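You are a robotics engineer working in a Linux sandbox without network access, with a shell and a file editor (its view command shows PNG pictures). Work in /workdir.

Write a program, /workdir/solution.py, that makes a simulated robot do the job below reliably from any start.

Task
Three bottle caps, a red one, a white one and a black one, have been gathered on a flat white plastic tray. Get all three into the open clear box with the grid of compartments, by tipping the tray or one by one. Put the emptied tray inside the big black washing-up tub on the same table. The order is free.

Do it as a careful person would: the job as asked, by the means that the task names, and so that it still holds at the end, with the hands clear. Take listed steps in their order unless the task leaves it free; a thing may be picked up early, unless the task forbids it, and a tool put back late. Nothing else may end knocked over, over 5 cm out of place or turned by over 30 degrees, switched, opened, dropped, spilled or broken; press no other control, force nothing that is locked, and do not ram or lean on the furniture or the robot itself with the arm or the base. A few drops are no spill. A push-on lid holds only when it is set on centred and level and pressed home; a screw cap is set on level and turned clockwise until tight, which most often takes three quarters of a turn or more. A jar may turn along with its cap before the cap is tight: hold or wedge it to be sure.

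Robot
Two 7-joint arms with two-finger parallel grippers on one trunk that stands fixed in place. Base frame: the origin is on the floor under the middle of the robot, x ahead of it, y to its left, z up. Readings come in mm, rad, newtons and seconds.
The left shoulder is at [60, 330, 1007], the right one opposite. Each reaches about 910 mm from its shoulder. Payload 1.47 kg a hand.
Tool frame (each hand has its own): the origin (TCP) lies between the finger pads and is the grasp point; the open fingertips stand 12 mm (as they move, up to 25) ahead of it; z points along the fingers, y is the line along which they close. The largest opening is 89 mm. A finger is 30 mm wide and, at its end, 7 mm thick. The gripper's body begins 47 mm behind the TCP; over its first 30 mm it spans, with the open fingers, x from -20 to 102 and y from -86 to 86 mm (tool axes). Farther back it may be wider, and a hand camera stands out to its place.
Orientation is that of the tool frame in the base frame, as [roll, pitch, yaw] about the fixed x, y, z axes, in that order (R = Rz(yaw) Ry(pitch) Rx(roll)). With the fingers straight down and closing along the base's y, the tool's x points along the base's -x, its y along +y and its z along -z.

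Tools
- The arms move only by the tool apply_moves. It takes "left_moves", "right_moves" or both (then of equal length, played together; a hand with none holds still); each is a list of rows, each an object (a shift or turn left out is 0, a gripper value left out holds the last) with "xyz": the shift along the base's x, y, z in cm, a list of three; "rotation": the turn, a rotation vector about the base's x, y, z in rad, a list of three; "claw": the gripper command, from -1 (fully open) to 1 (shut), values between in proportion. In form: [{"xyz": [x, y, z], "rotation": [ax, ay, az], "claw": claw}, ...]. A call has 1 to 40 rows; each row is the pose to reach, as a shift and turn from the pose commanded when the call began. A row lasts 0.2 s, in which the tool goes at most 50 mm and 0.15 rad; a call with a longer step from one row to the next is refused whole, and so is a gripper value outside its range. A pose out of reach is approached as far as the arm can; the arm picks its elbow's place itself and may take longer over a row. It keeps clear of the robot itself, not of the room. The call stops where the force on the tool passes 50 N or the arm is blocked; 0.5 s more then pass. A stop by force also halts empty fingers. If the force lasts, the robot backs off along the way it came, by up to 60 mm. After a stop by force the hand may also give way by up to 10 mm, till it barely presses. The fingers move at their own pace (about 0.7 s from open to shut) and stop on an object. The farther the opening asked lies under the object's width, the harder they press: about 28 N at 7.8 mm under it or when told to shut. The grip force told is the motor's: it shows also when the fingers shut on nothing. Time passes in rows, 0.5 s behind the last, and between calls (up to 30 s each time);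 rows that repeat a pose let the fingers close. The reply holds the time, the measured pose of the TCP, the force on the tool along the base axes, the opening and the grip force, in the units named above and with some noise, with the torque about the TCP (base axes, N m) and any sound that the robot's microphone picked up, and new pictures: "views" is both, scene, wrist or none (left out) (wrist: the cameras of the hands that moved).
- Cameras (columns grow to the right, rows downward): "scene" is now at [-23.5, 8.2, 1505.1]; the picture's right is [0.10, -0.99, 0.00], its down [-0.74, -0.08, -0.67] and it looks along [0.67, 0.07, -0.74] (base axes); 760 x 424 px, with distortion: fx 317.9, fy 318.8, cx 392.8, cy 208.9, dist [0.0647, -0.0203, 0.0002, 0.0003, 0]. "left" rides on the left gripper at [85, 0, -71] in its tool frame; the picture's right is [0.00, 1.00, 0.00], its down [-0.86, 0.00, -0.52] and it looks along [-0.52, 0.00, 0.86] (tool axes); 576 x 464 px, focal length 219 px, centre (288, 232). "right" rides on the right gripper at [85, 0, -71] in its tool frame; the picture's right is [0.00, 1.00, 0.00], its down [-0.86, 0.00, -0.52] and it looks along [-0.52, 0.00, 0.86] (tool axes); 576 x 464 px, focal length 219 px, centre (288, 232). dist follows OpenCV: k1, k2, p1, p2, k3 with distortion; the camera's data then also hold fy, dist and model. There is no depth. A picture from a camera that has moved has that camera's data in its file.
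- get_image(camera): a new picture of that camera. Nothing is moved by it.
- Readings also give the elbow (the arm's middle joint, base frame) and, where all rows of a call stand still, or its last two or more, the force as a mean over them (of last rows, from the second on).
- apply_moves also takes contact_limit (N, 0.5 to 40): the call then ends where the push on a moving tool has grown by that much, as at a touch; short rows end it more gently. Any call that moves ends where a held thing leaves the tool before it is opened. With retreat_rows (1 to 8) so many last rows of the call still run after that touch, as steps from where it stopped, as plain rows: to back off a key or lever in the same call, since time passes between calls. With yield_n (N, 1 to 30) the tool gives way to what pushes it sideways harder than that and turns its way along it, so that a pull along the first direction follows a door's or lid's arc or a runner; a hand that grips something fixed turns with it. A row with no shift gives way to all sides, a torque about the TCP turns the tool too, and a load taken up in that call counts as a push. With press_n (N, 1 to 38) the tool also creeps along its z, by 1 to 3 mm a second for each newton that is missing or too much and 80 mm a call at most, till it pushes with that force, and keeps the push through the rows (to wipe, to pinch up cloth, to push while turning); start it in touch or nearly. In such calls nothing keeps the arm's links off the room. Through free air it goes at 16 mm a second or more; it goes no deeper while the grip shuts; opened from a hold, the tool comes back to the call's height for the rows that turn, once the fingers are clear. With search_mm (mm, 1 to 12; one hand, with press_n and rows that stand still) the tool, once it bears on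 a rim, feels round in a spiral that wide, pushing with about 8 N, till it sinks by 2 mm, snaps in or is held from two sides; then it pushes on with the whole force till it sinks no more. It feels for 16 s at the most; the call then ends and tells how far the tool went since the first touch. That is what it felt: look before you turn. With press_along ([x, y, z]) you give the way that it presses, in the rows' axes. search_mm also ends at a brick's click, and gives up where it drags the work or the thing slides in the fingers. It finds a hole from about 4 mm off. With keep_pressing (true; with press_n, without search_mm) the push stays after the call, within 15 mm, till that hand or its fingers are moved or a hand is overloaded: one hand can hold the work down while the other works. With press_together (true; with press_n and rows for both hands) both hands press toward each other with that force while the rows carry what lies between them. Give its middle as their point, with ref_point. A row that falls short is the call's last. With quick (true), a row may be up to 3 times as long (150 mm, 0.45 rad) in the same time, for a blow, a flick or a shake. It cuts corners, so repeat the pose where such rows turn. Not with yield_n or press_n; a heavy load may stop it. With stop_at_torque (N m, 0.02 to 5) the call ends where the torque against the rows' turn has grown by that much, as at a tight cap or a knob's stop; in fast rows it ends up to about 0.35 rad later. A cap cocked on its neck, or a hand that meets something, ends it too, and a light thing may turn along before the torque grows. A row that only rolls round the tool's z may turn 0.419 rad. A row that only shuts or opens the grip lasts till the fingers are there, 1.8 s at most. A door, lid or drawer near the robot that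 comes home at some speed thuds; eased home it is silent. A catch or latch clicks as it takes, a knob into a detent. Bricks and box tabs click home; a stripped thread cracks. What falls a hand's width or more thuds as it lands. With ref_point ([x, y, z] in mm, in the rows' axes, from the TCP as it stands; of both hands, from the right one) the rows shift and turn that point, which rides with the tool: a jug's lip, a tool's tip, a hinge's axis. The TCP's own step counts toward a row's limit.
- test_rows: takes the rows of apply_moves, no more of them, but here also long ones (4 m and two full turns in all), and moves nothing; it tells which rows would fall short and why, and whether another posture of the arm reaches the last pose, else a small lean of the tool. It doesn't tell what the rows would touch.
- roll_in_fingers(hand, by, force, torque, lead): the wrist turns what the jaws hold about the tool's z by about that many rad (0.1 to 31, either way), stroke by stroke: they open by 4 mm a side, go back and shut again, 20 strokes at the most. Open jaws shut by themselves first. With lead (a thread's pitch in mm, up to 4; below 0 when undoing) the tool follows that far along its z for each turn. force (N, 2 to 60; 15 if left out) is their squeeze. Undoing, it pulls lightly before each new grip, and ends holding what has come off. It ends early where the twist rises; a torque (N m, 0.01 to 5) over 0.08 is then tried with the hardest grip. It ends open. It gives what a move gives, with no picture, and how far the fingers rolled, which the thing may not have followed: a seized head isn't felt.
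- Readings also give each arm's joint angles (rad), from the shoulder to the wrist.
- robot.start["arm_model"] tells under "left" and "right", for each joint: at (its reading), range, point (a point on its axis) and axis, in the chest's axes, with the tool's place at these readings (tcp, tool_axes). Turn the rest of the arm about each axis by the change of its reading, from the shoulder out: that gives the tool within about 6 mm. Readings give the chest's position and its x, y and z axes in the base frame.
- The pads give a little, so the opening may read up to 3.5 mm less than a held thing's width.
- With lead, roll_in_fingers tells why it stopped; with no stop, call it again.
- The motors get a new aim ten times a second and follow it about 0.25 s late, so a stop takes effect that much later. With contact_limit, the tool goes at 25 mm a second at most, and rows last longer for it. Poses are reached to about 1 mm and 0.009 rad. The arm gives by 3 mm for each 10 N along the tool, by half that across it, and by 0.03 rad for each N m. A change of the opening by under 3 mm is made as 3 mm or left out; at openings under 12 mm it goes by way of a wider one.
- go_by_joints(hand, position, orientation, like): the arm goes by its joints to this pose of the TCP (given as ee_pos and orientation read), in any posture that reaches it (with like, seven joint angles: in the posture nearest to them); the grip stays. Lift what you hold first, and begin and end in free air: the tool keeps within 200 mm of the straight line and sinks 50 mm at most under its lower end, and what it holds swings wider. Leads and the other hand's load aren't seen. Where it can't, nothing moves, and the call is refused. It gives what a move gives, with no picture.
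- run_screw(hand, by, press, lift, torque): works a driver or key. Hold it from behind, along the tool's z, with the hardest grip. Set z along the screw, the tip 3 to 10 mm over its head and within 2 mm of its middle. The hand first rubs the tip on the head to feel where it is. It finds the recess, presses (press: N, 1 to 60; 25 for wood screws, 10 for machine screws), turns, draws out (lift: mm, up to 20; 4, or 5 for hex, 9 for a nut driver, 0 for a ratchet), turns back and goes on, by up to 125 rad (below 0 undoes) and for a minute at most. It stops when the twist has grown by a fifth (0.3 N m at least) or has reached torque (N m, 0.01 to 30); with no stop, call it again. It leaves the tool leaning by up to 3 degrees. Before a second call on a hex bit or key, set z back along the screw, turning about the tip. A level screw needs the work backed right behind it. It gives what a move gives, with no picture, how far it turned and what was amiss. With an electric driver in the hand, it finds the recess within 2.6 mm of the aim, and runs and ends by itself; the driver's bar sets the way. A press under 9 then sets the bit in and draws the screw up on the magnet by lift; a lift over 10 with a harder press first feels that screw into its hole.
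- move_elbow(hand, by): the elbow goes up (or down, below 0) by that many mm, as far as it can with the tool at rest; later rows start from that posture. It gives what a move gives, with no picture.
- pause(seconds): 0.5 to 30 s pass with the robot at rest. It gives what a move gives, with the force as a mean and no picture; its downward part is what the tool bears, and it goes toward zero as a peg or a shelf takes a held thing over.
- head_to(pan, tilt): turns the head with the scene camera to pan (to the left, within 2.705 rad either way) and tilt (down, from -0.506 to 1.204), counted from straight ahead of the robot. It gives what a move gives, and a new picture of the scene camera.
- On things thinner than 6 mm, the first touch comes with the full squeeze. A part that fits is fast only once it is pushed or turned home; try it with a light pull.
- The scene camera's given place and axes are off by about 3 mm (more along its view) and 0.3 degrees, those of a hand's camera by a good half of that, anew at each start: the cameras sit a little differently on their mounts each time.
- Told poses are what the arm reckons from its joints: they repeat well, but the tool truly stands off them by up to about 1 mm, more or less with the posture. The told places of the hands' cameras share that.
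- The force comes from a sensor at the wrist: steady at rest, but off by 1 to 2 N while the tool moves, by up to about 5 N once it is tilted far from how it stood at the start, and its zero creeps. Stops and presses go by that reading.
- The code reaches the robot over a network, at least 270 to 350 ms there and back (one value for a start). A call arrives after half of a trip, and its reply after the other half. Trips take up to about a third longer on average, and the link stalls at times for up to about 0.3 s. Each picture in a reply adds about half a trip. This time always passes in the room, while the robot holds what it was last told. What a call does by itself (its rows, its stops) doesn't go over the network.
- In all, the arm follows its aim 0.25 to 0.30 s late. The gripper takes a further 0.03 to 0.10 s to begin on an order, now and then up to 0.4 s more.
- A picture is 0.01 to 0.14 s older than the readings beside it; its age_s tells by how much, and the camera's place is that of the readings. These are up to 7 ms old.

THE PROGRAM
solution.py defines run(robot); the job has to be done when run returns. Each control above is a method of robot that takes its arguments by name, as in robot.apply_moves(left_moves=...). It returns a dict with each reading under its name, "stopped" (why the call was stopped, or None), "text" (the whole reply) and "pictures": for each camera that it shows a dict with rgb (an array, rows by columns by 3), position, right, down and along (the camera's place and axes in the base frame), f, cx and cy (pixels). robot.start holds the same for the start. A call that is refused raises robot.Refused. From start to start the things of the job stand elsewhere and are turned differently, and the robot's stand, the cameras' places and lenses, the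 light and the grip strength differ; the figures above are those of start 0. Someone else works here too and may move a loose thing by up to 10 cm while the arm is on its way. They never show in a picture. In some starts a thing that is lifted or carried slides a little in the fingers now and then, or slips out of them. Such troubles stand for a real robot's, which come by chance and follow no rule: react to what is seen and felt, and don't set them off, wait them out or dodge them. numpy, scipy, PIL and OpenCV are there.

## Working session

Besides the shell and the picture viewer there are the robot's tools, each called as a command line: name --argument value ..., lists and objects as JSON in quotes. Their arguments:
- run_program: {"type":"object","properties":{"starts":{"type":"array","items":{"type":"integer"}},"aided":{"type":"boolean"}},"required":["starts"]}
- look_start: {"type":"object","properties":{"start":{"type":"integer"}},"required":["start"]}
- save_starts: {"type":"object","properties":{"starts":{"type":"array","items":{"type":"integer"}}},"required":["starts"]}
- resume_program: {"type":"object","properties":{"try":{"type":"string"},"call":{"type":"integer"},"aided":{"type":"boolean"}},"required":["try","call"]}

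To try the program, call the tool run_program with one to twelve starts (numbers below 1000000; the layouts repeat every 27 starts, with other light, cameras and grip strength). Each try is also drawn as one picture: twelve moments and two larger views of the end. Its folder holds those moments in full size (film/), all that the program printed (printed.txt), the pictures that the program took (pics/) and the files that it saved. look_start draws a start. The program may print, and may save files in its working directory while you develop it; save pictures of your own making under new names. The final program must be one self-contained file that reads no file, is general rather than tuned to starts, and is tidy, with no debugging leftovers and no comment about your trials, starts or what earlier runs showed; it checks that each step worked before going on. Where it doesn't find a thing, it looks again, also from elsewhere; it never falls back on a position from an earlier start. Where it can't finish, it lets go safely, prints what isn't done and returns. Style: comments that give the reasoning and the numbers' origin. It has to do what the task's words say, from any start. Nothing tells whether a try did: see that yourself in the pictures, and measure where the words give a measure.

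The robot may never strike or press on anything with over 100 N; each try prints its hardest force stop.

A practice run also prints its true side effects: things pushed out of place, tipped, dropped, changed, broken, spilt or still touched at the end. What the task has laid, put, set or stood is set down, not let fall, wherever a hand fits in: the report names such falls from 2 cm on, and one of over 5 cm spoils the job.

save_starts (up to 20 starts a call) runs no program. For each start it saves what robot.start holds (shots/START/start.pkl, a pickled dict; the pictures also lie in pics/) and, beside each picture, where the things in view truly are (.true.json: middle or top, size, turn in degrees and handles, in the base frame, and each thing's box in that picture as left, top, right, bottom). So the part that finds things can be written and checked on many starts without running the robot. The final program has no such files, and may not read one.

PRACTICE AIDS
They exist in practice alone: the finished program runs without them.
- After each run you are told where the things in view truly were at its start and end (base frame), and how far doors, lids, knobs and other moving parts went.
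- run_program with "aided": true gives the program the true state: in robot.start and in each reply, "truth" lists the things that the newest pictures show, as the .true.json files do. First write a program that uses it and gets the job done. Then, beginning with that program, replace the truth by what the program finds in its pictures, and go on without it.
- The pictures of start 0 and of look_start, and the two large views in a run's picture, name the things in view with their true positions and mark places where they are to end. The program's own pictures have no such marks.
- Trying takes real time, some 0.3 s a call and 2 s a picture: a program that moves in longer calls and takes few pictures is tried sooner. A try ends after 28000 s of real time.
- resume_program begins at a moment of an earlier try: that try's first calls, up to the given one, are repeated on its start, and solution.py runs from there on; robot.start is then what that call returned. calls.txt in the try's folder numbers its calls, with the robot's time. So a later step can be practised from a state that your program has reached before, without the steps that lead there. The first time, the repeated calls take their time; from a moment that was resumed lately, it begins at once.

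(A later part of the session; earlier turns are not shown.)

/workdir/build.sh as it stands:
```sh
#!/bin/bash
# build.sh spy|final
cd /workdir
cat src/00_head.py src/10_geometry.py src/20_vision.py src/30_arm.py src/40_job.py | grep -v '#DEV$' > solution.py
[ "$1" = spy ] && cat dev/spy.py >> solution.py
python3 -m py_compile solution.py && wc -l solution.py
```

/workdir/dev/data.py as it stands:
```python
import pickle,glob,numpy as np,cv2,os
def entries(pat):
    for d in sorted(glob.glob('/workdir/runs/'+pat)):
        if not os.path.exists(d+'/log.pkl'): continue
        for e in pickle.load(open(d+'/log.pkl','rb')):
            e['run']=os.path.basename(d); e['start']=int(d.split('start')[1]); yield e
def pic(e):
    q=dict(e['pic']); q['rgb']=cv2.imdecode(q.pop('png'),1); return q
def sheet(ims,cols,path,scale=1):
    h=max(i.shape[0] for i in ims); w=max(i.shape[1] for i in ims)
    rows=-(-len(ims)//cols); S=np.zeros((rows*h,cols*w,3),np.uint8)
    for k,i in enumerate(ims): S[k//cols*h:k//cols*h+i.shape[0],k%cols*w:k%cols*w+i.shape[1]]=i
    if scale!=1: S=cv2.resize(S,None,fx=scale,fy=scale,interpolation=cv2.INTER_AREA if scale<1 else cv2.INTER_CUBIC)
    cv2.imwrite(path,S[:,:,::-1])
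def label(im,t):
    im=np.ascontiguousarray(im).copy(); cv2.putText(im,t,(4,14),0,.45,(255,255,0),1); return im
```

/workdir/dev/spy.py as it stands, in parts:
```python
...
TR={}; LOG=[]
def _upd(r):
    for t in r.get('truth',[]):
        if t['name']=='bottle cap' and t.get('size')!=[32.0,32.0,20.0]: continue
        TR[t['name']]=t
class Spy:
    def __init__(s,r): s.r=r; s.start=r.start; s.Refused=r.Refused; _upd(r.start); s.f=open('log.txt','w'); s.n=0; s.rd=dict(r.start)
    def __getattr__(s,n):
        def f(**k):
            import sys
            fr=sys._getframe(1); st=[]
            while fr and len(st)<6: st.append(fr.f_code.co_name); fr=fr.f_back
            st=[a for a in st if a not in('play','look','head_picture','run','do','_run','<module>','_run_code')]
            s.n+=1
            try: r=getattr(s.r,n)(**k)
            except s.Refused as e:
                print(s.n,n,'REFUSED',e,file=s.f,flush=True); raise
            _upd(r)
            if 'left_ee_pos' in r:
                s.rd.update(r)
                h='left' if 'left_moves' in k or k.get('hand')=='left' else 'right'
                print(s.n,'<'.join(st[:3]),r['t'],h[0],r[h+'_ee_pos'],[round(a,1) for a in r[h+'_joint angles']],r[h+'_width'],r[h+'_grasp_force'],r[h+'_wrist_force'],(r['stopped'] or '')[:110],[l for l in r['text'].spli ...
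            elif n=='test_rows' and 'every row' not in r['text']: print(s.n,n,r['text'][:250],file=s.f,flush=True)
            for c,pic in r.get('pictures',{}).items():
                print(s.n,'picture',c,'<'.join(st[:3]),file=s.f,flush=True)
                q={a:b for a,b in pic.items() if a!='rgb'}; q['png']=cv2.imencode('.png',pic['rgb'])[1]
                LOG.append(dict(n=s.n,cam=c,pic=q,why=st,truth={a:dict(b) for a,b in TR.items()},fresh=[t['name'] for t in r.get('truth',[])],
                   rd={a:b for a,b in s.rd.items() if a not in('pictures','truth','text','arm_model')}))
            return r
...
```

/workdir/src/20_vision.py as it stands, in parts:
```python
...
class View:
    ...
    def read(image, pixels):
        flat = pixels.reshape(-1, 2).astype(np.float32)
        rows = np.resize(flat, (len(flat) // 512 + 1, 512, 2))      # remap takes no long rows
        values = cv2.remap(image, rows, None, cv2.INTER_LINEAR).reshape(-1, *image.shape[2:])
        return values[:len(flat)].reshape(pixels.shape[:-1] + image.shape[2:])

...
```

run_program --starts '[100,102,103,104,105,106,107,112]'

```text
start 100: the program ran to its end; ended at 283 s after 127 calls; force stops 0; side effects: none; picture: runs/016_start100/film.png
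truly, at the start (base frame, mm): bottle lid middle [676.0, -365.0, 902.0], turned -101.0 degrees; screw box middle [719.0, -180.0, 899.0], turned -166.0 degrees; small lid middle [614.0, -432.0, 900.0], turned -22.0 degrees; bottle cap middle [700.0, -420.0, 902.0], turned -90.0 degrees; box lid middle [660.0, -420.0, 886.0], turned -90.0 degrees
truly, at the end (base frame, mm): bottle lid middle [716.0, -143.0, 897.0], turned 122.0 degrees; screw box middle [719.0, -180.0, 899.0], turned -166.0 degrees; small lid middle [646.0, -161.0, 896.0], turned -2.0 degrees; bottle cap middle [784.0, -129.0, 897.0], turned -72.0 degrees; box lid middle [710.0, 225.0, 890.0], turned 1.0 degrees; wash tub top [711.0, 193.0, 884.0], turned -92.0 degrees; jar lid middle [605.0, 606.0, 928.0], turned -90.0 degrees
truly, parts that move: screw box latch turns from 0 (shut) to 100 (open) degrees: 62 at the start, 62 to 62 on the way, 62 at the end; screw box lid turns from 0 (shut) to 100 (open) degrees: 96 at the start, 96 to 96 on the way, 96 at the end; left stove knob turns from 0 (shut) to 160 (open) degrees: 0 at the start, 0 to 0 on the way, 0 at the end; right stove knob turns from 0 (shut) to 160 (open) degrees: 0 at the start, 0 to 0 on the way, 0 at the end
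Done: the caps are in the box, the tray is in the tub.
cpu 47

start 102: the program ran to its end; ended at 288 s after 130 calls; force stops 0; side effects: none; picture: runs/016_start102/film.png
truly, at the start (base frame, mm): bottle lid middle [657.0, -234.0, 902.0], turned -169.0 degrees; screw box middle [772.0, 31.0, 899.0], turned -165.0 degrees; small lid middle [662.0, -325.0, 900.0], turned -14.0 degrees; bottle cap middle [750.0, -270.0, 902.0], turned -90.0 degrees; box lid middle [710.0, -270.0, 886.0], turned -90.0 degrees
truly, at the end (base frame, mm): bottle lid middle [754.0, 56.0, 897.0], turned -134.0 degrees; screw box middle [772.0, 31.0, 899.0], turned -165.0 degrees; small lid middle [698.0, 46.0, 892.0], turned -13.0 degrees; bottle cap middle [706.0, -34.0, 894.0], turned -155.0 degrees; box lid middle [753.0, 367.0, 890.0], turned -1.0 degrees; wash tub top [757.0, 338.0, 884.0], turned -91.0 degrees
truly, parts that move: screw box latch turns from 0 (shut) to 100 (open) degrees: 62 at the start, 62 to 62 on the way, 62 at the end; screw box lid turns from 0 (shut) to 100 (open) degrees: 96 at the start, 96 to 96 on the way, 96 at the end; left stove knob turns from 0 (shut) to 160 (open) degrees: 0 at the start, 0 to 0 on the way, 0 at the end; igniter button slides from 0 (shut) to 5 (open) mm: -0 at the start, -0 to -0 on the way, -0 at the end; right stove knob turns from 0 (shut) to 160 (open) degrees: 0 at the start, 0 to 0 on the way, 0 at the end
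the white cap has been moved
Done: the caps are in the box, the tray is in the tub.
cpu 53

start 103: the program ran to its end; ended at 377 s after 162 calls; force stops 0; side effects: none; picture: runs/016_start103/film.png
truly, at the start (base frame, mm): bottle lid middle [720.0, -475.0, 902.0], turned 84.0 degrees; screw box middle [784.0, -144.0, 899.0], turned 155.0 degrees; small lid middle [631.0, -445.0, 900.0], turned 121.0 degrees; bottle cap middle [700.0, -420.0, 902.0], turned -90.0 degrees; box lid middle [660.0, -420.0, 886.0], turned -90.0 degrees; washing-up tub middle [708.0, 187.0, 947.0], turned -91.0 degrees; screw box latch middle [745.0, -227.0, 1085.0], turned to 62.0 degrees (shut 0.0, open 100.0); screw box lid middle [746.0, -226.0, 991.0], turned to 96.0 degrees (shut 0.0, open 100.0)
truly, at the end (base frame, mm): bottle lid middle [790.0, -105.0, 898.0], turned 148.0 degrees; screw box middle [782.0, -143.0, 899.0], turned 155.0 degrees; small lid middle [721.0, -84.0, 895.0], turned -175.0 degrees; bottle cap middle [700.0, -140.0, 896.0], turned -124.0 degrees; box lid middle [702.0, 217.0, 890.0], turned 2.0 degrees; wash tub top [707.0, 188.0, 884.0], turned -91.0 degrees
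truly, parts that move: screw box latch turns from 0 (shut) to 100 (open) degrees: 62 at the start, 62 to 62 on the way, 62 at the end; screw box lid turns from 0 (shut) to 100 (open) degrees: 96 at the start, 96 to 96.1 on the way, 96.1 at the end; left stove knob turns from 0 (shut) to 160 (open) degrees: 0 at the start, 0 to 0 on the way, 0 at the end; igniter button slides from 0 (shut) to 5 (open) mm: -0 at the start, -0 to -0 on the way, -0 at the end; right stove knob turns from 0 (shut) to 160 (open) degrees: 0 at the start, 0 to 0 on the way, 0 at the end; left wind shield turns from 0 (shut) to 100 (open) degrees: 92 at the start, 92 to 92 on the way, 92 at the end
the right hand did not get there (stopped in row 7 (right hand): the held thing left the tool; the commanded pose is now the measured one)
the black cap has been moved
Done: the caps are in the box, the tray is in the tub.
cpu 78

start 104: the program ran to its end; ended at 285 s after 127 calls; force stops 0; side effects: none; picture: runs/016_start104/film.png
truly, at the start (base frame, mm): bottle lid middle [594.0, -233.0, 902.0], turned 159.0 degrees; screw box middle [678.0, -33.0, 899.0], turned -164.0 degrees; small lid middle [619.0, -318.0, 900.0], turned 112.0 degrees; bottle cap middle [700.0, -270.0, 902.0], turned -90.0 degrees; box lid middle [660.0, -270.0, 886.0], turned -90.0 degrees; screw box latch middle [703.0, -121.0, 1085.0], turned to 62.0 degrees (shut 0.0, open 100.0); screw box lid middle [703.0, -120.0, 991.0], turned to 96.0 degrees (shut 0.0, open 100.0)
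truly, at the end (base frame, mm): bottle lid middle [667.0, 3.0, 895.0], turned 152.0 degrees; screw box middle [678.0, -32.0, 899.0], turned -164.0 degrees; small lid middle [593.0, -23.0, 895.0], turned 114.0 degrees; bottle cap middle [726.0, 7.0, 896.0], turned -60.0 degrees; box lid middle [707.0, 370.0, 890.0], turned 0.0 degrees; wash tub top [711.0, 340.0, 884.0], turned -91.0 degrees
truly, parts that move: screw box latch turns from 0 (shut) to 100 (open) degrees: 62 at the start, 62 to 62 on the way, 62 at the end; screw box lid turns from 0 (shut) to 100 (open) degrees: 96 at the start, 96 to 96.2 on the way, 96.2 at the end; left stove knob turns from 0 (shut) to 160 (open) degrees: 0 at the start, 0 to 0 on the way, 0 at the end; right stove knob turns from 0 (shut) to 160 (open) degrees: 0 at the start, 0 to 0 on the way, 0 at the end
Done: the caps are in the box, the tray is in the tub.
cpu 43

start 105: the program ran to its end; ended at 259 s after 119 calls; force stops 0; side effects: none; picture: runs/016_start105/film.png
truly, at the start (base frame, mm): bottle lid middle [508.0, -202.0, 902.0], turned 54.0 degrees; screw box middle [675.0, -53.0, 899.0], turned 177.0 degrees; small lid middle [500.0, -343.0, 900.0], turned 76.0 degrees; bottle cap middle [600.0, -270.0, 902.0], turned -90.0 degrees; box lid middle [560.0, -270.0, 886.0], turned -90.0 degrees; wash tub top [608.0, 337.0, 884.0], turned -91.0 degrees; screw box latch middle [670.0, -145.0, 1085.0], turned to 62.0 degrees (shut 0.0, open 100.0); screw box lid middle [670.0, -143.0, 991.0], turned to 96.0 degrees (shut 0.0, open 100.0); washing-up tub middle [608.0, 337.0, 947.0], turned -91.0 degrees
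truly, at the end (base frame, mm): bottle lid middle [667.0, -22.0, 897.0], turned 27.0 degrees; screw box middle [676.0, -50.0, 899.0], turned 176.0 degrees; small lid middle [600.0, -15.0, 895.0], turned 71.0 degrees; bottle cap middle [586.0, -100.0, 900.0], turned -95.0 degrees; box lid middle [609.0, 370.0, 890.0], turned 2.0 degrees; wash tub top [610.0, 338.0, 884.0], turned -91.0 degrees; small jar middle [599.0, 613.0, 936.0], turned -80.0 degrees; jar spatula middle [573.0, 587.0, 898.0], turned -66.0 degrees
truly, parts that move: screw box latch turns from 0 (shut) to 100 (open) degrees: 62 at the start, 62 to 62 on the way, 62 at the end; screw box lid turns from 0 (shut) to 100 (open) degrees: 96 at the start, 96 to 96.1 on the way, 96.1 at the end; left stove knob turns from 0 (shut) to 160 (open) degrees: 0 at the start, 0 to 0 on the way, 0 at the end; igniter button slides from 0 (shut) to 5 (open) mm: -0 at the start, -0 to -0 on the way, -0 at the end; right stove knob turns from 0 (shut) to 160 (open) degrees: 0 at the start, 0 to 0 on the way, 0 at the end; left wind shield turns from 0 (shut) to 100 (open) degrees: 92 at the start, 92 to 92 on the way, 92 at the end
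Done: the caps are in the box, the tray is in the tub.
cpu 36

start 106: the program ran to its end; ended at 218 s after 103 calls; force stops 0; side effects: none; picture: runs/016_start106/film.png
truly, at the start (base frame, mm): bottle lid middle [601.0, -259.0, 902.0], turned 83.0 degrees; screw box middle [775.0, -34.0, 899.0], turned -102.0 degrees; small lid middle [738.0, -388.0, 900.0], turned 90.0 degrees; bottle cap middle [700.0, -320.0, 902.0], turned -90.0 degrees; box lid middle [660.0, -320.0, 886.0], turned -90.0 degrees; washing-up tub middle [708.0, 287.0, 947.0], turned -91.0 degrees
truly, at the end (base frame, mm): bottle lid middle [739.0, -28.0, 895.0], turned 98.0 degrees; screw box middle [775.0, -35.0, 899.0], turned -102.0 degrees; small lid middle [719.0, -86.0, 894.0], turned 116.0 degrees; bottle cap middle [762.0, 34.0, 896.0], turned -60.0 degrees; box lid middle [710.0, 323.0, 890.0], turned 3.0 degrees; wash tub top [710.0, 289.0, 884.0], turned -91.0 degrees
truly, parts that move: screw box latch turns from 0 (shut) to 100 (open) degrees: 62 at the start, 62 to 62 on the way, 62 at the end; screw box lid turns from 0 (shut) to 100 (open) degrees: 96 at the start, 96 to 96 on the way, 96 at the end; left stove knob turns from 0 (shut) to 160 (open) degrees: 0 at the start, 0 to 0 on the way, 0 at the end; igniter button slides from 0 (shut) to 5 (open) mm: -0 at the start, -0 to -0 on the way, -0 at the end; right stove knob turns from 0 (shut) to 160 (open) degrees: 0 at the start, 0 to 0 on the way, 0 at the end
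Done: the caps are in the box, the tray is in the tub.
cpu 26

start 107: the program ran to its end; ended at 286 s after 122 calls; force stops 0; side effects: none; picture: runs/016_start107/film.png
truly, at the start (base frame, mm): bottle lid middle [588.0, -294.0, 902.0], turned -142.0 degrees; screw box middle [740.0, -72.0, 899.0], turned 156.0 degrees; small lid middle [597.0, -376.0, 900.0], turned -53.0 degrees; bottle cap middle [700.0, -320.0, 902.0], turned -90.0 degrees; box lid middle [660.0, -320.0, 886.0], turned -90.0 degrees; screw box latch middle [703.0, -156.0, 1085.0], turned to 62.0 degrees (shut 0.0, open 100.0); screw box lid middle [703.0, -155.0, 991.0], turned to 96.0 degrees (shut 0.0, open 100.0); washing-up tub middle [708.0, 287.0, 947.0], turned -91.0 degrees
truly, at the end (base frame, mm): bottle lid middle [753.0, -39.0, 896.0], turned -149.0 degrees; screw box middle [736.0, -71.0, 899.0], turned 156.0 degrees; small lid middle [690.0, -9.0, 894.0], turned 7.0 degrees; bottle cap middle [814.0, -70.0, 897.0], turned -140.0 degrees; box lid middle [708.0, 321.0, 890.0], turned 3.0 degrees; wash tub top [708.0, 288.0, 884.0], turned -91.0 degrees
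truly, parts that move: screw box latch turns from 0 (shut) to 100 (open) degrees: 62 at the start, 62 to 62 on the way, 62 at the end; screw box lid turns from 0 (shut) to 100 (open) degrees: 96 at the start, 96 to 98.3 on the way, 98.3 at the end; left stove knob turns from 0 (shut) to 160 (open) degrees: 0 at the start, 0 to 0 on the way, 0 at the end; igniter button slides from 0 (shut) to 5 (open) mm: -0 at the start, -0 to -0 on the way, -0 at the end; right stove knob turns from 0 (shut) to 160 (open) degrees: 0 at the start, 0 to 0 on the way, 0 at the end; left wind shield turns from 0 (shut) to 100 (open) degrees: 92 at the start, 92 to 92 on the way, 92 at the end; coffee pot lid turns from 0 (shut) to 105 (open) degrees: -0 at the start, -0 to -0 on the way, -0 at the end
Done: the caps are in the box, the tray is in the tub.
cpu 47

start 112: the program ran to its end; ended at 252 s after 120 calls; force stops 0; side effects: none; picture: runs/016_start112/film.png
truly, at the start (base frame, mm): bottle lid middle [593.0, -149.0, 902.0], turned 2.0 degrees; screw box middle [652.0, 37.0, 899.0], turned 120.0 degrees; small lid middle [664.0, -292.0, 900.0], turned 103.0 degrees; bottle cap middle [650.0, -220.0, 902.0], turned -90.0 degrees; box lid middle [610.0, -220.0, 886.0], turned -90.0 degrees; wash tub top [658.0, 387.0, 884.0], turned -91.0 degrees; screw box latch middle [572.0, -9.0, 1085.0], turned to 62.0 degrees (shut 0.0, open 100.0); screw box lid middle [574.0, -8.0, 991.0], turned to 96.0 degrees (shut 0.0, open 100.0)
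truly, at the end (base frame, mm): bottle lid middle [635.0, 118.0, 897.0], turned -15.0 degrees; screw box middle [651.0, 37.0, 899.0], turned 120.0 degrees; small lid middle [705.0, -9.0, 896.0], turned 130.0 degrees; bottle cap middle [689.0, 47.0, 896.0], turned -122.0 degrees; box lid middle [663.0, 430.0, 890.0], turned 1.0 degrees; wash tub top [663.0, 397.0, 884.0], turned -92.0 degrees
truly, parts that move: screw box latch turns from 0 (shut) to 100 (open) degrees: 62 at the start, 62 to 62 on the way, 62 at the end; screw box lid turns from 0 (shut) to 100 (open) degrees: 96 at the start, 96 to 96 on the way, 96 at the end; left stove knob turns from 0 (shut) to 160 (open) degrees: 0 at the start, 0 to 0 on the way, 0 at the end; igniter button slides from 0 (shut) to 5 (open) mm: -0 at the start, -0 to -0 on the way, -0 at the end; right stove knob turns from 0 (shut) to 160 (open) degrees: 0 at the start, 0 to 0 on the way, 0 at the end; left wind shield turns from 0 (shut) to 100 (open) degrees: 92 at the start, 92 to 92 on the way, 92 at the end
Done: the caps are in the box, the tray is in the tub.
cpu 35
```

View /workdir/runs/016_start105/film.png

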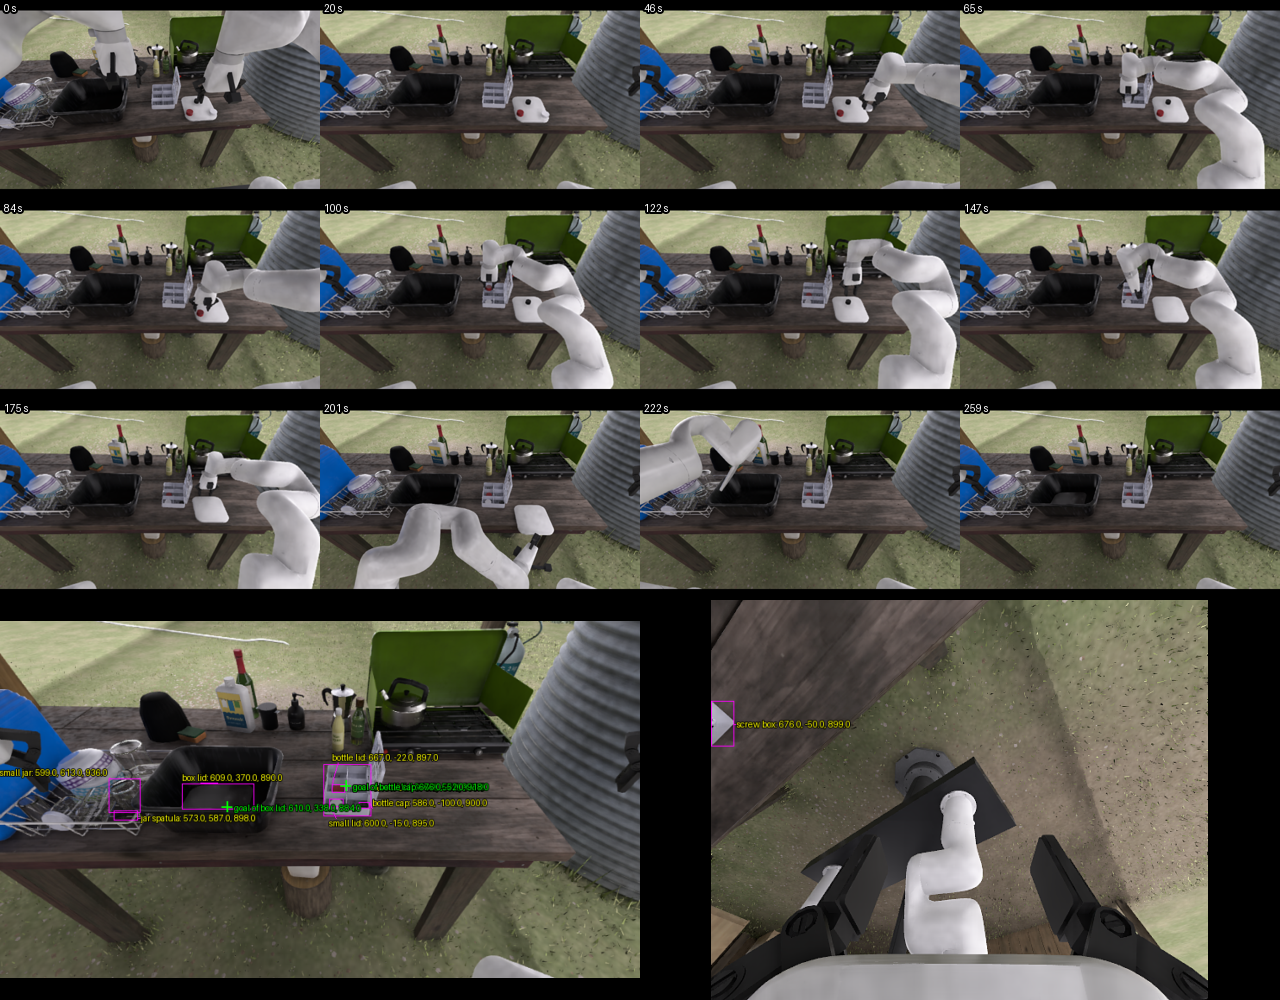

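```bash
cd /workdir; grep -n "put_cap\|box_has" runs/016_start105/log.txt | cut -c1-230 | tail -32
```

```text
21:23 picture right box_has_stayed<put_cap<move_cap
22:24 move<put_cap<move_cap 60.3 r [606.4, -16.0, 975.2] [0.3, 0.6, 0.3, 1.2, -0.2, 1.4, 0.7] 44.1 16.6 [0.1, -0.1, -0.1]  
23:25 feel<put_cap<move_cap 64.7 r [606.0, -16.7, 932.7] [0.3, 0.6, 0.3, 1.3, -0.2, 1.2, 0.7] 44.1 16.6 [-0.1, 0.0, 0.8] stopped in row 17 (right hand): the force on the tool changed by as much as was asked; the commanded pose now
24:26 move<put_cap<move_cap 66.0 r [606.0, -16.6, 934.9] [0.3, 0.6, 0.3, 1.3, -0.2, 1.2, 0.7] 44.1 16.8 [-0.1, 0.0, -0.3]  
25:27 fingers<put_cap<move_cap 67.5 r [606.0, -16.6, 934.8] [0.3, 0.6, 0.3, 1.3, -0.2, 1.2, 0.7] 49.6 0.0 [0.2, 0.0, -0.2]  
26:28 move<put_cap<move_cap 69.4 r [606.2, -16.9, 974.0] [0.3, 0.6, 0.3, 1.2, -0.2, 1.3, 0.7] 49.6 0.0 [-0.1, -0.1, -0.3]  
27:29 picture right put_cap<move_cap<move_caps
43:47 picture right box_has_stayed<put_cap<move_cap
44:48 move<put_cap<move_cap 102.4 r [673.7, -21.6, 973.4] [0.4, 0.8, 0.2, 0.8, -0.2, 1.4, 0.6] 41.2 17.0 [0.1, -0.1, -0.1]  
45:49 feel<put_cap<move_cap 106.3 r [673.3, -21.5, 931.6] [0.4, 0.8, 0.2, 1.0, -0.2, 1.3, 0.6] 41.2 16.4 [0.0, -0.2, -0.4]  
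46:50 fingers<put_cap<move_cap 107.7 r [673.4, -21.6, 931.8] [0.3, 0.8, 0.2, 1.0, -0.2, 1.3, 0.6] 45.6 0.1 [-0.1, -0.1, -0.2]  
47:51 move<put_cap<move_cap 109.8 r [674.0, -21.7, 973.9] [0.4, 0.8, 0.2, 0.8, -0.2, 1.4, 0.6] 45.6 0.0 [0.0, -0.3, -0.4]  
48:52 picture right put_cap<move_cap<move_caps
64:70 picture right box_has_stayed<put_cap<move_cap
65:71 move<put_cap<move_cap 149.5 r [604.0, -76.1, 974.7] [0.3, 0.7, 0.4, 1.1, -0.5, 1.7, -0.8] 31.2 16.5 [-0.2, -0.2, -0.3]  
66:72 feel<put_cap<move_cap 153.2 r [603.1, -76.3, 935.2] [0.3, 0.7, 0.5, 1.2, -0.5, 1.6, -0.8] 31.2 16.7 [0.0, -0.1, 0.1]  
67:73 fingers<put_cap<move_cap 154.9 r [602.9, -76.2, 936.1] [0.3, 0.7, 0.5, 1.2, -0.6, 1.6, -0.8] 35.5 0.6 [-0.4, 0.6, 1.3]  
68:74 move<put_cap<move_cap 156.7 r [603.0, -75.9, 973.4] [0.3, 0.7, 0.5, 1.1, -0.5, 1.6, -0.8] 35.5 0.0 [-0.1, -0.1, -0.2]  
69:75 picture right put_cap<move_cap<move_caps
```

```bash
cd /workdir; cat > /tmp/a8.py <<'E'
# the look after each release
import sys; sys.path.insert(0,'/workdir/dev')
from data import *
ims=[label(pic(e)['rgb'][120:400,148:428],f"{e['start']} {e['n']}") for pat in sys.argv[1:] for e in entries(pat) if e['why'][0]=='put_cap']
sheet(ims,6,'/tmp/o.png')
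E
python3 /tmp/a8.py '016_*'
```

```text
(no output)
```

View /tmp/o.png

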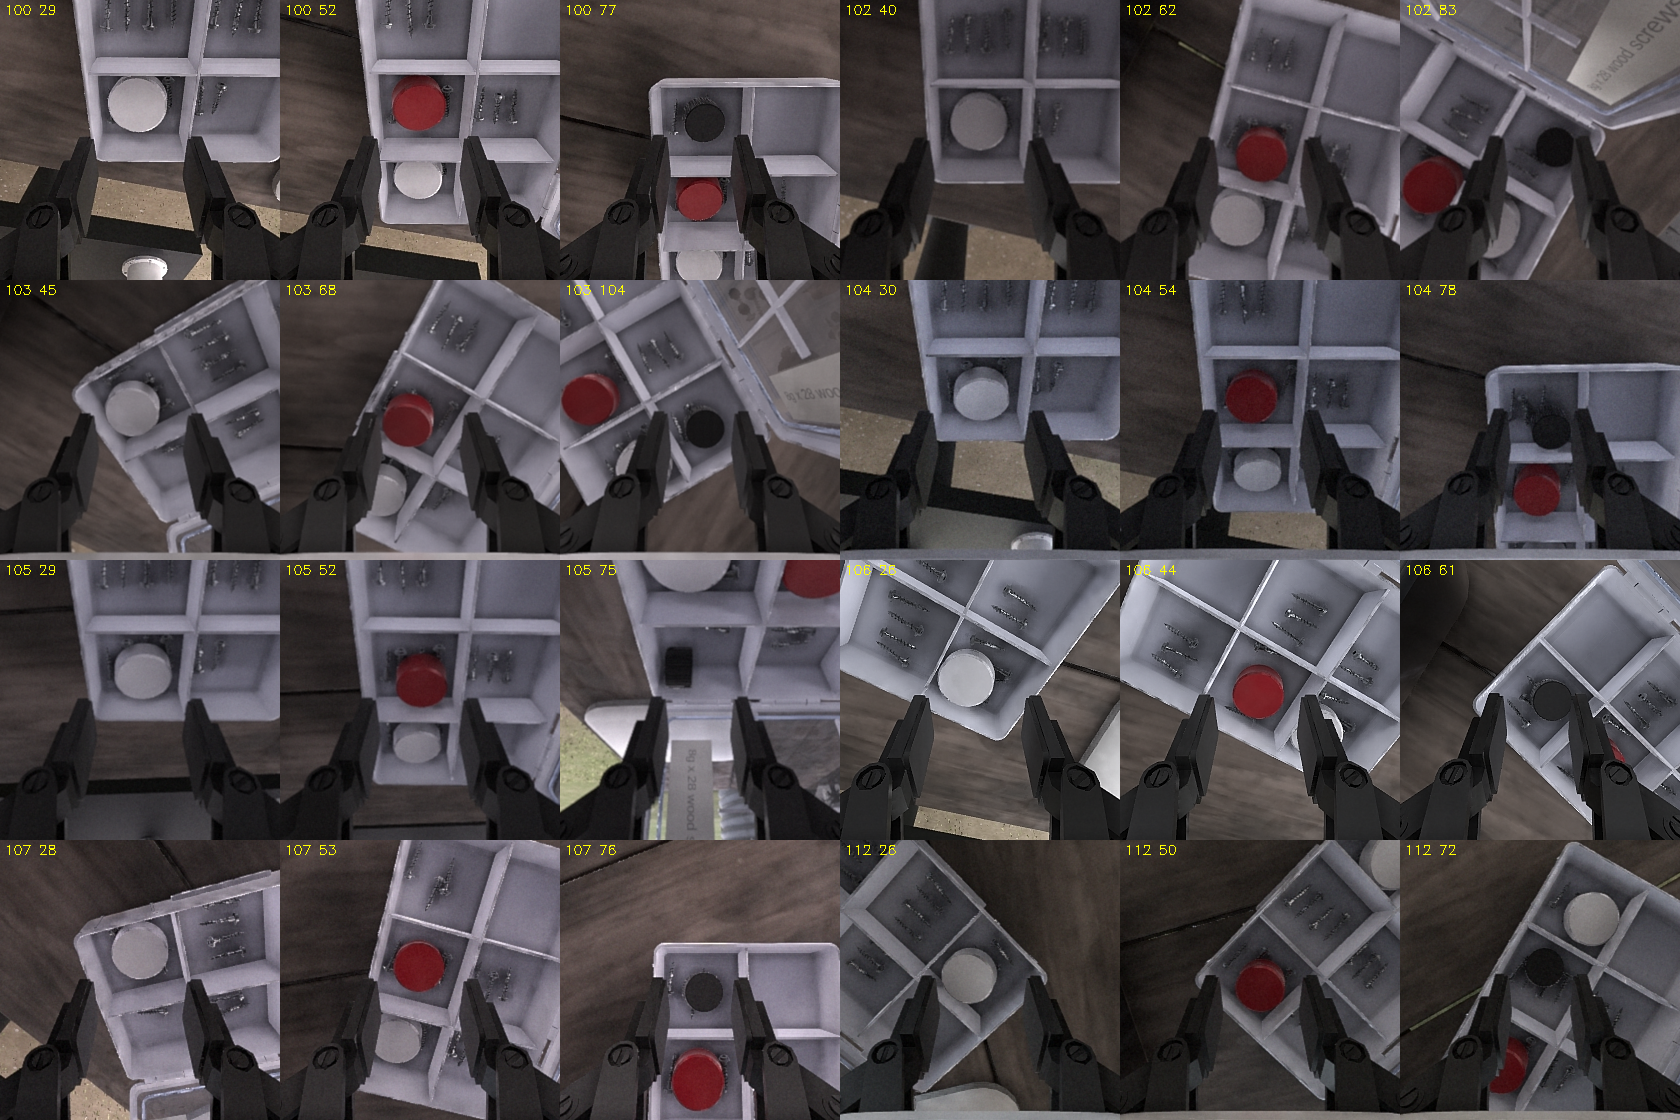

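```bash
cd /workdir; python3 - <<'E'
p='dev/spy.py'; s=open(p).read()
s=s.replace('''def _upd(r):
    for t in r.get('truth',[]):
        if t['name']=='bottle cap' and t.get('size')!=[32.0,32.0,20.0]: continue
''','''MV=[]
def _upd(r):
    for t in r.get('truth',[]):
        if t['name']=='bottle cap' and t.get('size')!=[32.0,32.0,20.0]: continue
        if t['name'] in('screw box','screw box latch','wash tub') and t['name'] in TR:
            a,b=(np.array(q.get('centre',q.get('top')),float) for q in(t,TR[t['name']]))
            if np.abs(a-b).max()>.5: MV.append(f"MOVED {t['name']} {a-b}")
''')
s=s.replace('''            for c,pic in r.get('pictures',{}).items():''','''            while MV: print(s.n,MV.pop(0),file=s.f,flush=True)
            for c,pic in r.get('pictures',{}).items():''')
open(p,'w').write(s)
E
./build.sh spy
```

```text
1531 solution.py
```

run_program --starts '[107,101,112]' --aided true

```text
start 107: the program ran to its end; ended at 281 s after 122 calls; force stops 0; side effects: none; picture: runs/017_start107/film.png
truly, at the start (base frame, mm): bottle lid middle [588.0, -294.0, 902.0], turned -142.0 degrees; screw box middle [740.0, -72.0, 899.0], turned 156.0 degrees; small lid middle [597.0, -376.0, 900.0], turned -53.0 degrees; bottle cap middle [700.0, -320.0, 902.0], turned -90.0 degrees; box lid middle [660.0, -320.0, 886.0], turned -90.0 degrees; screw box latch middle [703.0, -156.0, 1085.0], turned to 62.0 degrees (shut 0.0, open 100.0); screw box lid middle [703.0, -155.0, 991.0], turned to 96.0 degrees (shut 0.0, open 100.0); washing-up tub middle [708.0, 287.0, 947.0], turned -91.0 degrees
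truly, at the end (base frame, mm): bottle lid middle [754.0, -39.0, 896.0], turned -170.0 degrees; screw box middle [736.0, -70.0, 899.0], turned 156.0 degrees; small lid middle [695.0, -10.0, 895.0], turned -9.0 degrees; bottle cap middle [804.0, -67.0, 896.0], turned -85.0 degrees; box lid middle [708.0, 321.0, 890.0], turned 4.0 degrees; wash tub top [708.0, 287.0, 884.0], turned -91.0 degrees
truly, parts that move: screw box latch turns from 0 (shut) to 100 (open) degrees: 62 at the start, 62 to 62 on the way, 62 at the end; screw box lid turns from 0 (shut) to 100 (open) degrees: 96 at the start, 96 to 96.1 on the way, 96.1 at the end; left stove knob turns from 0 (shut) to 160 (open) degrees: 0 at the start, 0 to 0 on the way, 0 at the end; igniter button slides from 0 (shut) to 5 (open) mm: -0 at the start, -0 to -0 on the way, -0 at the end; right stove knob turns from 0 (shut) to 160 (open) degrees: 0 at the start, 0 to 0 on the way, 0 at the end; left wind shield turns from 0 (shut) to 100 (open) degrees: 92 at the start, 92 to 92 on the way, 92 at the end; coffee pot lid turns from 0 (shut) to 105 (open) degrees: -0 at the start, -0 to -0 on the way, -0 at the end
Done: the caps are in the box, the tray is in the tub.
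cpu 45

start 101: the program ran to its end; ended at 260 s after 119 calls; force stops 0; side effects: none; picture: runs/017_start101/film.png
truly, at the start (base frame, mm): bottle lid middle [599.0, -340.0, 902.0], turned 41.0 degrees; screw box middle [623.0, -37.0, 899.0], turned 75.0 degrees; small lid middle [732.0, -251.0, 900.0], turned -155.0 degrees; bottle cap middle [700.0, -320.0, 902.0], turned -90.0 degrees; box lid middle [660.0, -320.0, 886.0], turned -90.0 degrees; screw box latch middle [534.0, -14.0, 1085.0], turned to 62.0 degrees (shut 0.0, open 100.0); screw box lid middle [536.0, -14.0, 991.0], turned to 96.0 degrees (shut 0.0, open 100.0)
truly, at the end (base frame, mm): bottle lid middle [661.0, -45.0, 896.0], turned 31.0 degrees; screw box middle [623.0, -37.0, 899.0], turned 75.0 degrees; small lid middle [629.0, -104.0, 894.0], turned -124.0 degrees; bottle cap middle [666.0, 16.0, 896.0], turned 104.0 degrees; box lid middle [708.0, 320.0, 890.0], turned -1.0 degrees; wash tub top [712.0, 291.0, 884.0], turned -91.0 degrees
truly, parts that move: screw box latch turns from 0 (shut) to 100 (open) degrees: 62 at the start, 62 to 62 on the way, 62 at the end; screw box lid turns from 0 (shut) to 100 (open) degrees: 96 at the start, 96 to 96.1 on the way, 96.1 at the end; left stove knob turns from 0 (shut) to 160 (open) degrees: 0 at the start, 0 to 0 on the way, 0 at the end; igniter button slides from 0 (shut) to 5 (open) mm: -0 at the start, -0 to -0 on the way, -0 at the end; right stove knob turns from 0 (shut) to 160 (open) degrees: 0 at the start, 0 to 0 on the way, 0 at the end
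the black cap has been moved
Done: the caps are in the box, the tray is in the tub.
cpu 28

start 112: the program ran to its end; ended at 255 s after 121 calls; force stops 0; side effects: none; picture: runs/017_start112/film.png
truly, at the start (base frame, mm): bottle lid middle [593.0, -149.0, 902.0], turned 2.0 degrees; screw box middle [652.0, 37.0, 899.0], turned 120.0 degrees; small lid middle [664.0, -292.0, 900.0], turned 103.0 degrees; bottle cap middle [650.0, -220.0, 902.0], turned -90.0 degrees; box lid middle [610.0, -220.0, 886.0], turned -90.0 degrees; wash tub top [658.0, 387.0, 884.0], turned -91.0 degrees; screw box latch middle [572.0, -9.0, 1085.0], turned to 62.0 degrees (shut 0.0, open 100.0); screw box lid middle [574.0, -8.0, 991.0], turned to 96.0 degrees (shut 0.0, open 100.0)
truly, at the end (base frame, mm): bottle lid middle [640.0, 125.0, 896.0], turned -16.0 degrees; screw box middle [652.0, 38.0, 899.0], turned 120.0 degrees; small lid middle [717.0, -8.0, 892.0], turned 127.0 degrees; bottle cap middle [689.0, 45.0, 896.0], turned -123.0 degrees; box lid middle [664.0, 429.0, 890.0], turned 1.0 degrees; wash tub top [665.0, 398.0, 884.0], turned -92.0 degrees
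truly, parts that move: screw box latch turns from 0 (shut) to 100 (open) degrees: 62 at the start, 62 to 62 on the way, 62 at the end; screw box lid turns from 0 (shut) to 100 (open) degrees: 96 at the start, 96 to 96 on the way, 96 at the end; left stove knob turns from 0 (shut) to 160 (open) degrees: 0 at the start, 0 to 0 on the way, 0 at the end; igniter button slides from 0 (shut) to 5 (open) mm: -0 at the start, -0 to -0 on the way, -0 at the end; right stove knob turns from 0 (shut) to 160 (open) degrees: 0 at the start, 0 to 0 on the way, 0 at the end; left wind shield turns from 0 (shut) to 100 (open) degrees: 92 at the start, 92 to 92 on the way, 92 at the end
Done: the caps are in the box, the tray is in the tub.
cpu 34
```

```bash
cd /workdir; for d in runs/017_*; do echo $d; grep -B2 MOVED $d/log.txt | cut -c1-170; done
```

```text
runs/017_start101
24 move<put_cap<move_cap 60.7 r [638.1, -112.2, 936.6] [0.2, 0.6, 0.2, 1.3, -0.1, 1.3, 0.7] 45.6 19.2 [0.2, 0.1, -0.1]  
25 fingers<put_cap<move_cap 62.5 r [638.2, -112.5, 936.6] [0.2, 0.6, 0.2, 1.3, -0.1, 1.3, 0.7] 49.6 0.1 [-0.8, -0.6, 1.5]  
25 MOVED screw box [-1. -1.  0.]
25 MOVED screw box latch [ 0. -1.  0.]
--
42 feel<put_cap<move_cap 94.6 r [654.0, -46.1, 932.6] [0.3, 0.7, 0.2, 1.1, -0.1, 1.3, 0.8] 40.8 19.5 [0.3, 0.1, 0.1]  
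43 fingers<put_cap<move_cap 96.1 r [654.1, -46.0, 932.3] [0.3, 0.7, 0.2, 1.1, -0.1, 1.3, 0.8] 46.0 0.0 [0.3, -0.1, 0.3]  
43 MOVED screw box [1. 1. 0.]
43 MOVED screw box latch [0. 1. 0.]
runs/017_start107
24 move<put_cap<move_cap 64.9 r [685.2, -15.9, 974.6] [0.3, 0.8, 0.3, 0.9, -0.1, 1.3, -0.4] 45.1 16.1 [0.5, -0.1, -0.5]  
25 feel<put_cap<move_cap 69.2 r [684.1, -15.6, 933.5] [0.3, 0.8, 0.3, 1.1, -0.1, 1.2, -0.4] 45.1 16.7 [0.7, -0.3, 0.1] stopped in row 16 (right hand): the force on the to
25 MOVED screw box [-1.  0.  0.]
26 move<put_cap<move_cap 70.4 r [683.8, -15.8, 936.1] [0.3, 0.8, 0.3, 1.1, -0.1, 1.2, -0.4] 45.1 16.9 [0.5, -0.3, -0.2]  
27 fingers<put_cap<move_cap 71.9 r [683.8, -15.8, 935.9] [0.3, 0.8, 0.3, 1.1, -0.1, 1.2, -0.4] 49.6 0.0 [0.2, -0.2, 0.0]  
27 MOVED screw box [-3.  2.  0.]
--
29 picture right put_cap<move_cap<move_caps
31 move<travel<take_cap 81.5 r [603.5, -40.4, 1087.0] [0.2, 0.4, 0.3, 1.3, 0.1, 1.3, -0.1] 49.6 0.0 [0.6, -0.2, -0.8]  
31 MOVED screw box latch [-3.  2.  0.]
runs/017_start112
24 feel<put_cap<move_cap 60.5 r [713.7, -12.8, 933.5] [0.2, 0.8, 0.2, 1.0, 0.1, 1.1, -1.0] 45.6 21.4 [-0.7, -0.3, -0.2]  
25 fingers<put_cap<move_cap 62.1 r [713.6, -12.7, 933.3] [0.2, 0.8, 0.2, 1.0, 0.1, 1.1, -1.0] 49.6 0.1 [-0.7, -0.4, -0.1]  
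25 MOVED screw box [ 0. -1.  0.]
--
27 picture right put_cap<move_cap<move_caps
29 move<travel<take_cap 70.3 r [710.2, -38.0, 1046.1] [0.4, 0.7, 0.1, 0.9, 0.0, 1.3, -0.3] 49.6 0.1 [-0.5, -0.6, -0.1]  
29 MOVED screw box latch [ 1. -1.  0.]
--
48 feel<put_cap<move_cap 105.6 r [635.7, 117.1, 934.6] [0.7, 0.8, 0.1, 1.0, -0.5, 1.1, 1.2] 41.5 21.8 [-0.7, -0.5, 0.4]  
49 fingers<put_cap<move_cap 107.1 r [635.7, 117.2, 934.5] [0.7, 0.8, 0.1, 1.0, -0.5, 1.1, 1.2] 45.6 0.2 [-0.7, -0.7, 0.7]  
49 MOVED screw box [0. 2. 0.]
--
51 picture right put_cap<move_cap<move_caps
53 move<travel<take_cap 114.8 r [696.8, -22.4, 1067.2] [0.5, 0.7, 0.1, 0.9, -0.4, 1.3, 1.0] 45.6 0.1 [-0.6, -0.5, 0.2]  
53 MOVED screw box latch [0. 2. 0.]
--
110 move<lay_tray<move_tray 226.0 l [675.9, 384.0, 1068.7] [0.4, 0.1, -0.3, 2.0, -1.1, 0.6, 0.5] 12.1 27.8 [-1.7, 0.1, -1.9]  
111 feel<lay_tray<move_tray 231.0 l [675.6, 400.6, 1038.2] [0.3, 0.1, -0.4, 2.0, -1.1, 0.5, 0.6] 12.1 28.2 [-1.5, 0.3, -1.5] stopped in row 21 (left hand): the force on t
111 MOVED wash tub [ 7. 10.  0.]
--
113 lay_tray<move_tray 235.2 l [686.1, 439.1, 1052.2] [0.3, 0.1, -0.4, 2.0, -1.1, 0.5, 0.5] 88.7 0.0 [-1.7, 0.0, -1.7]  
114 lay_tray<move_tray 243.4 l [668.9, 369.8, 921.2] [0.2, 0.3, -0.2, 1.9, -0.5, 0.6, 0.3] 88.7 0.0 [-0.8, -0.4, -0.7]  
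114 MOVED wash tub [0. 1. 0.]
```

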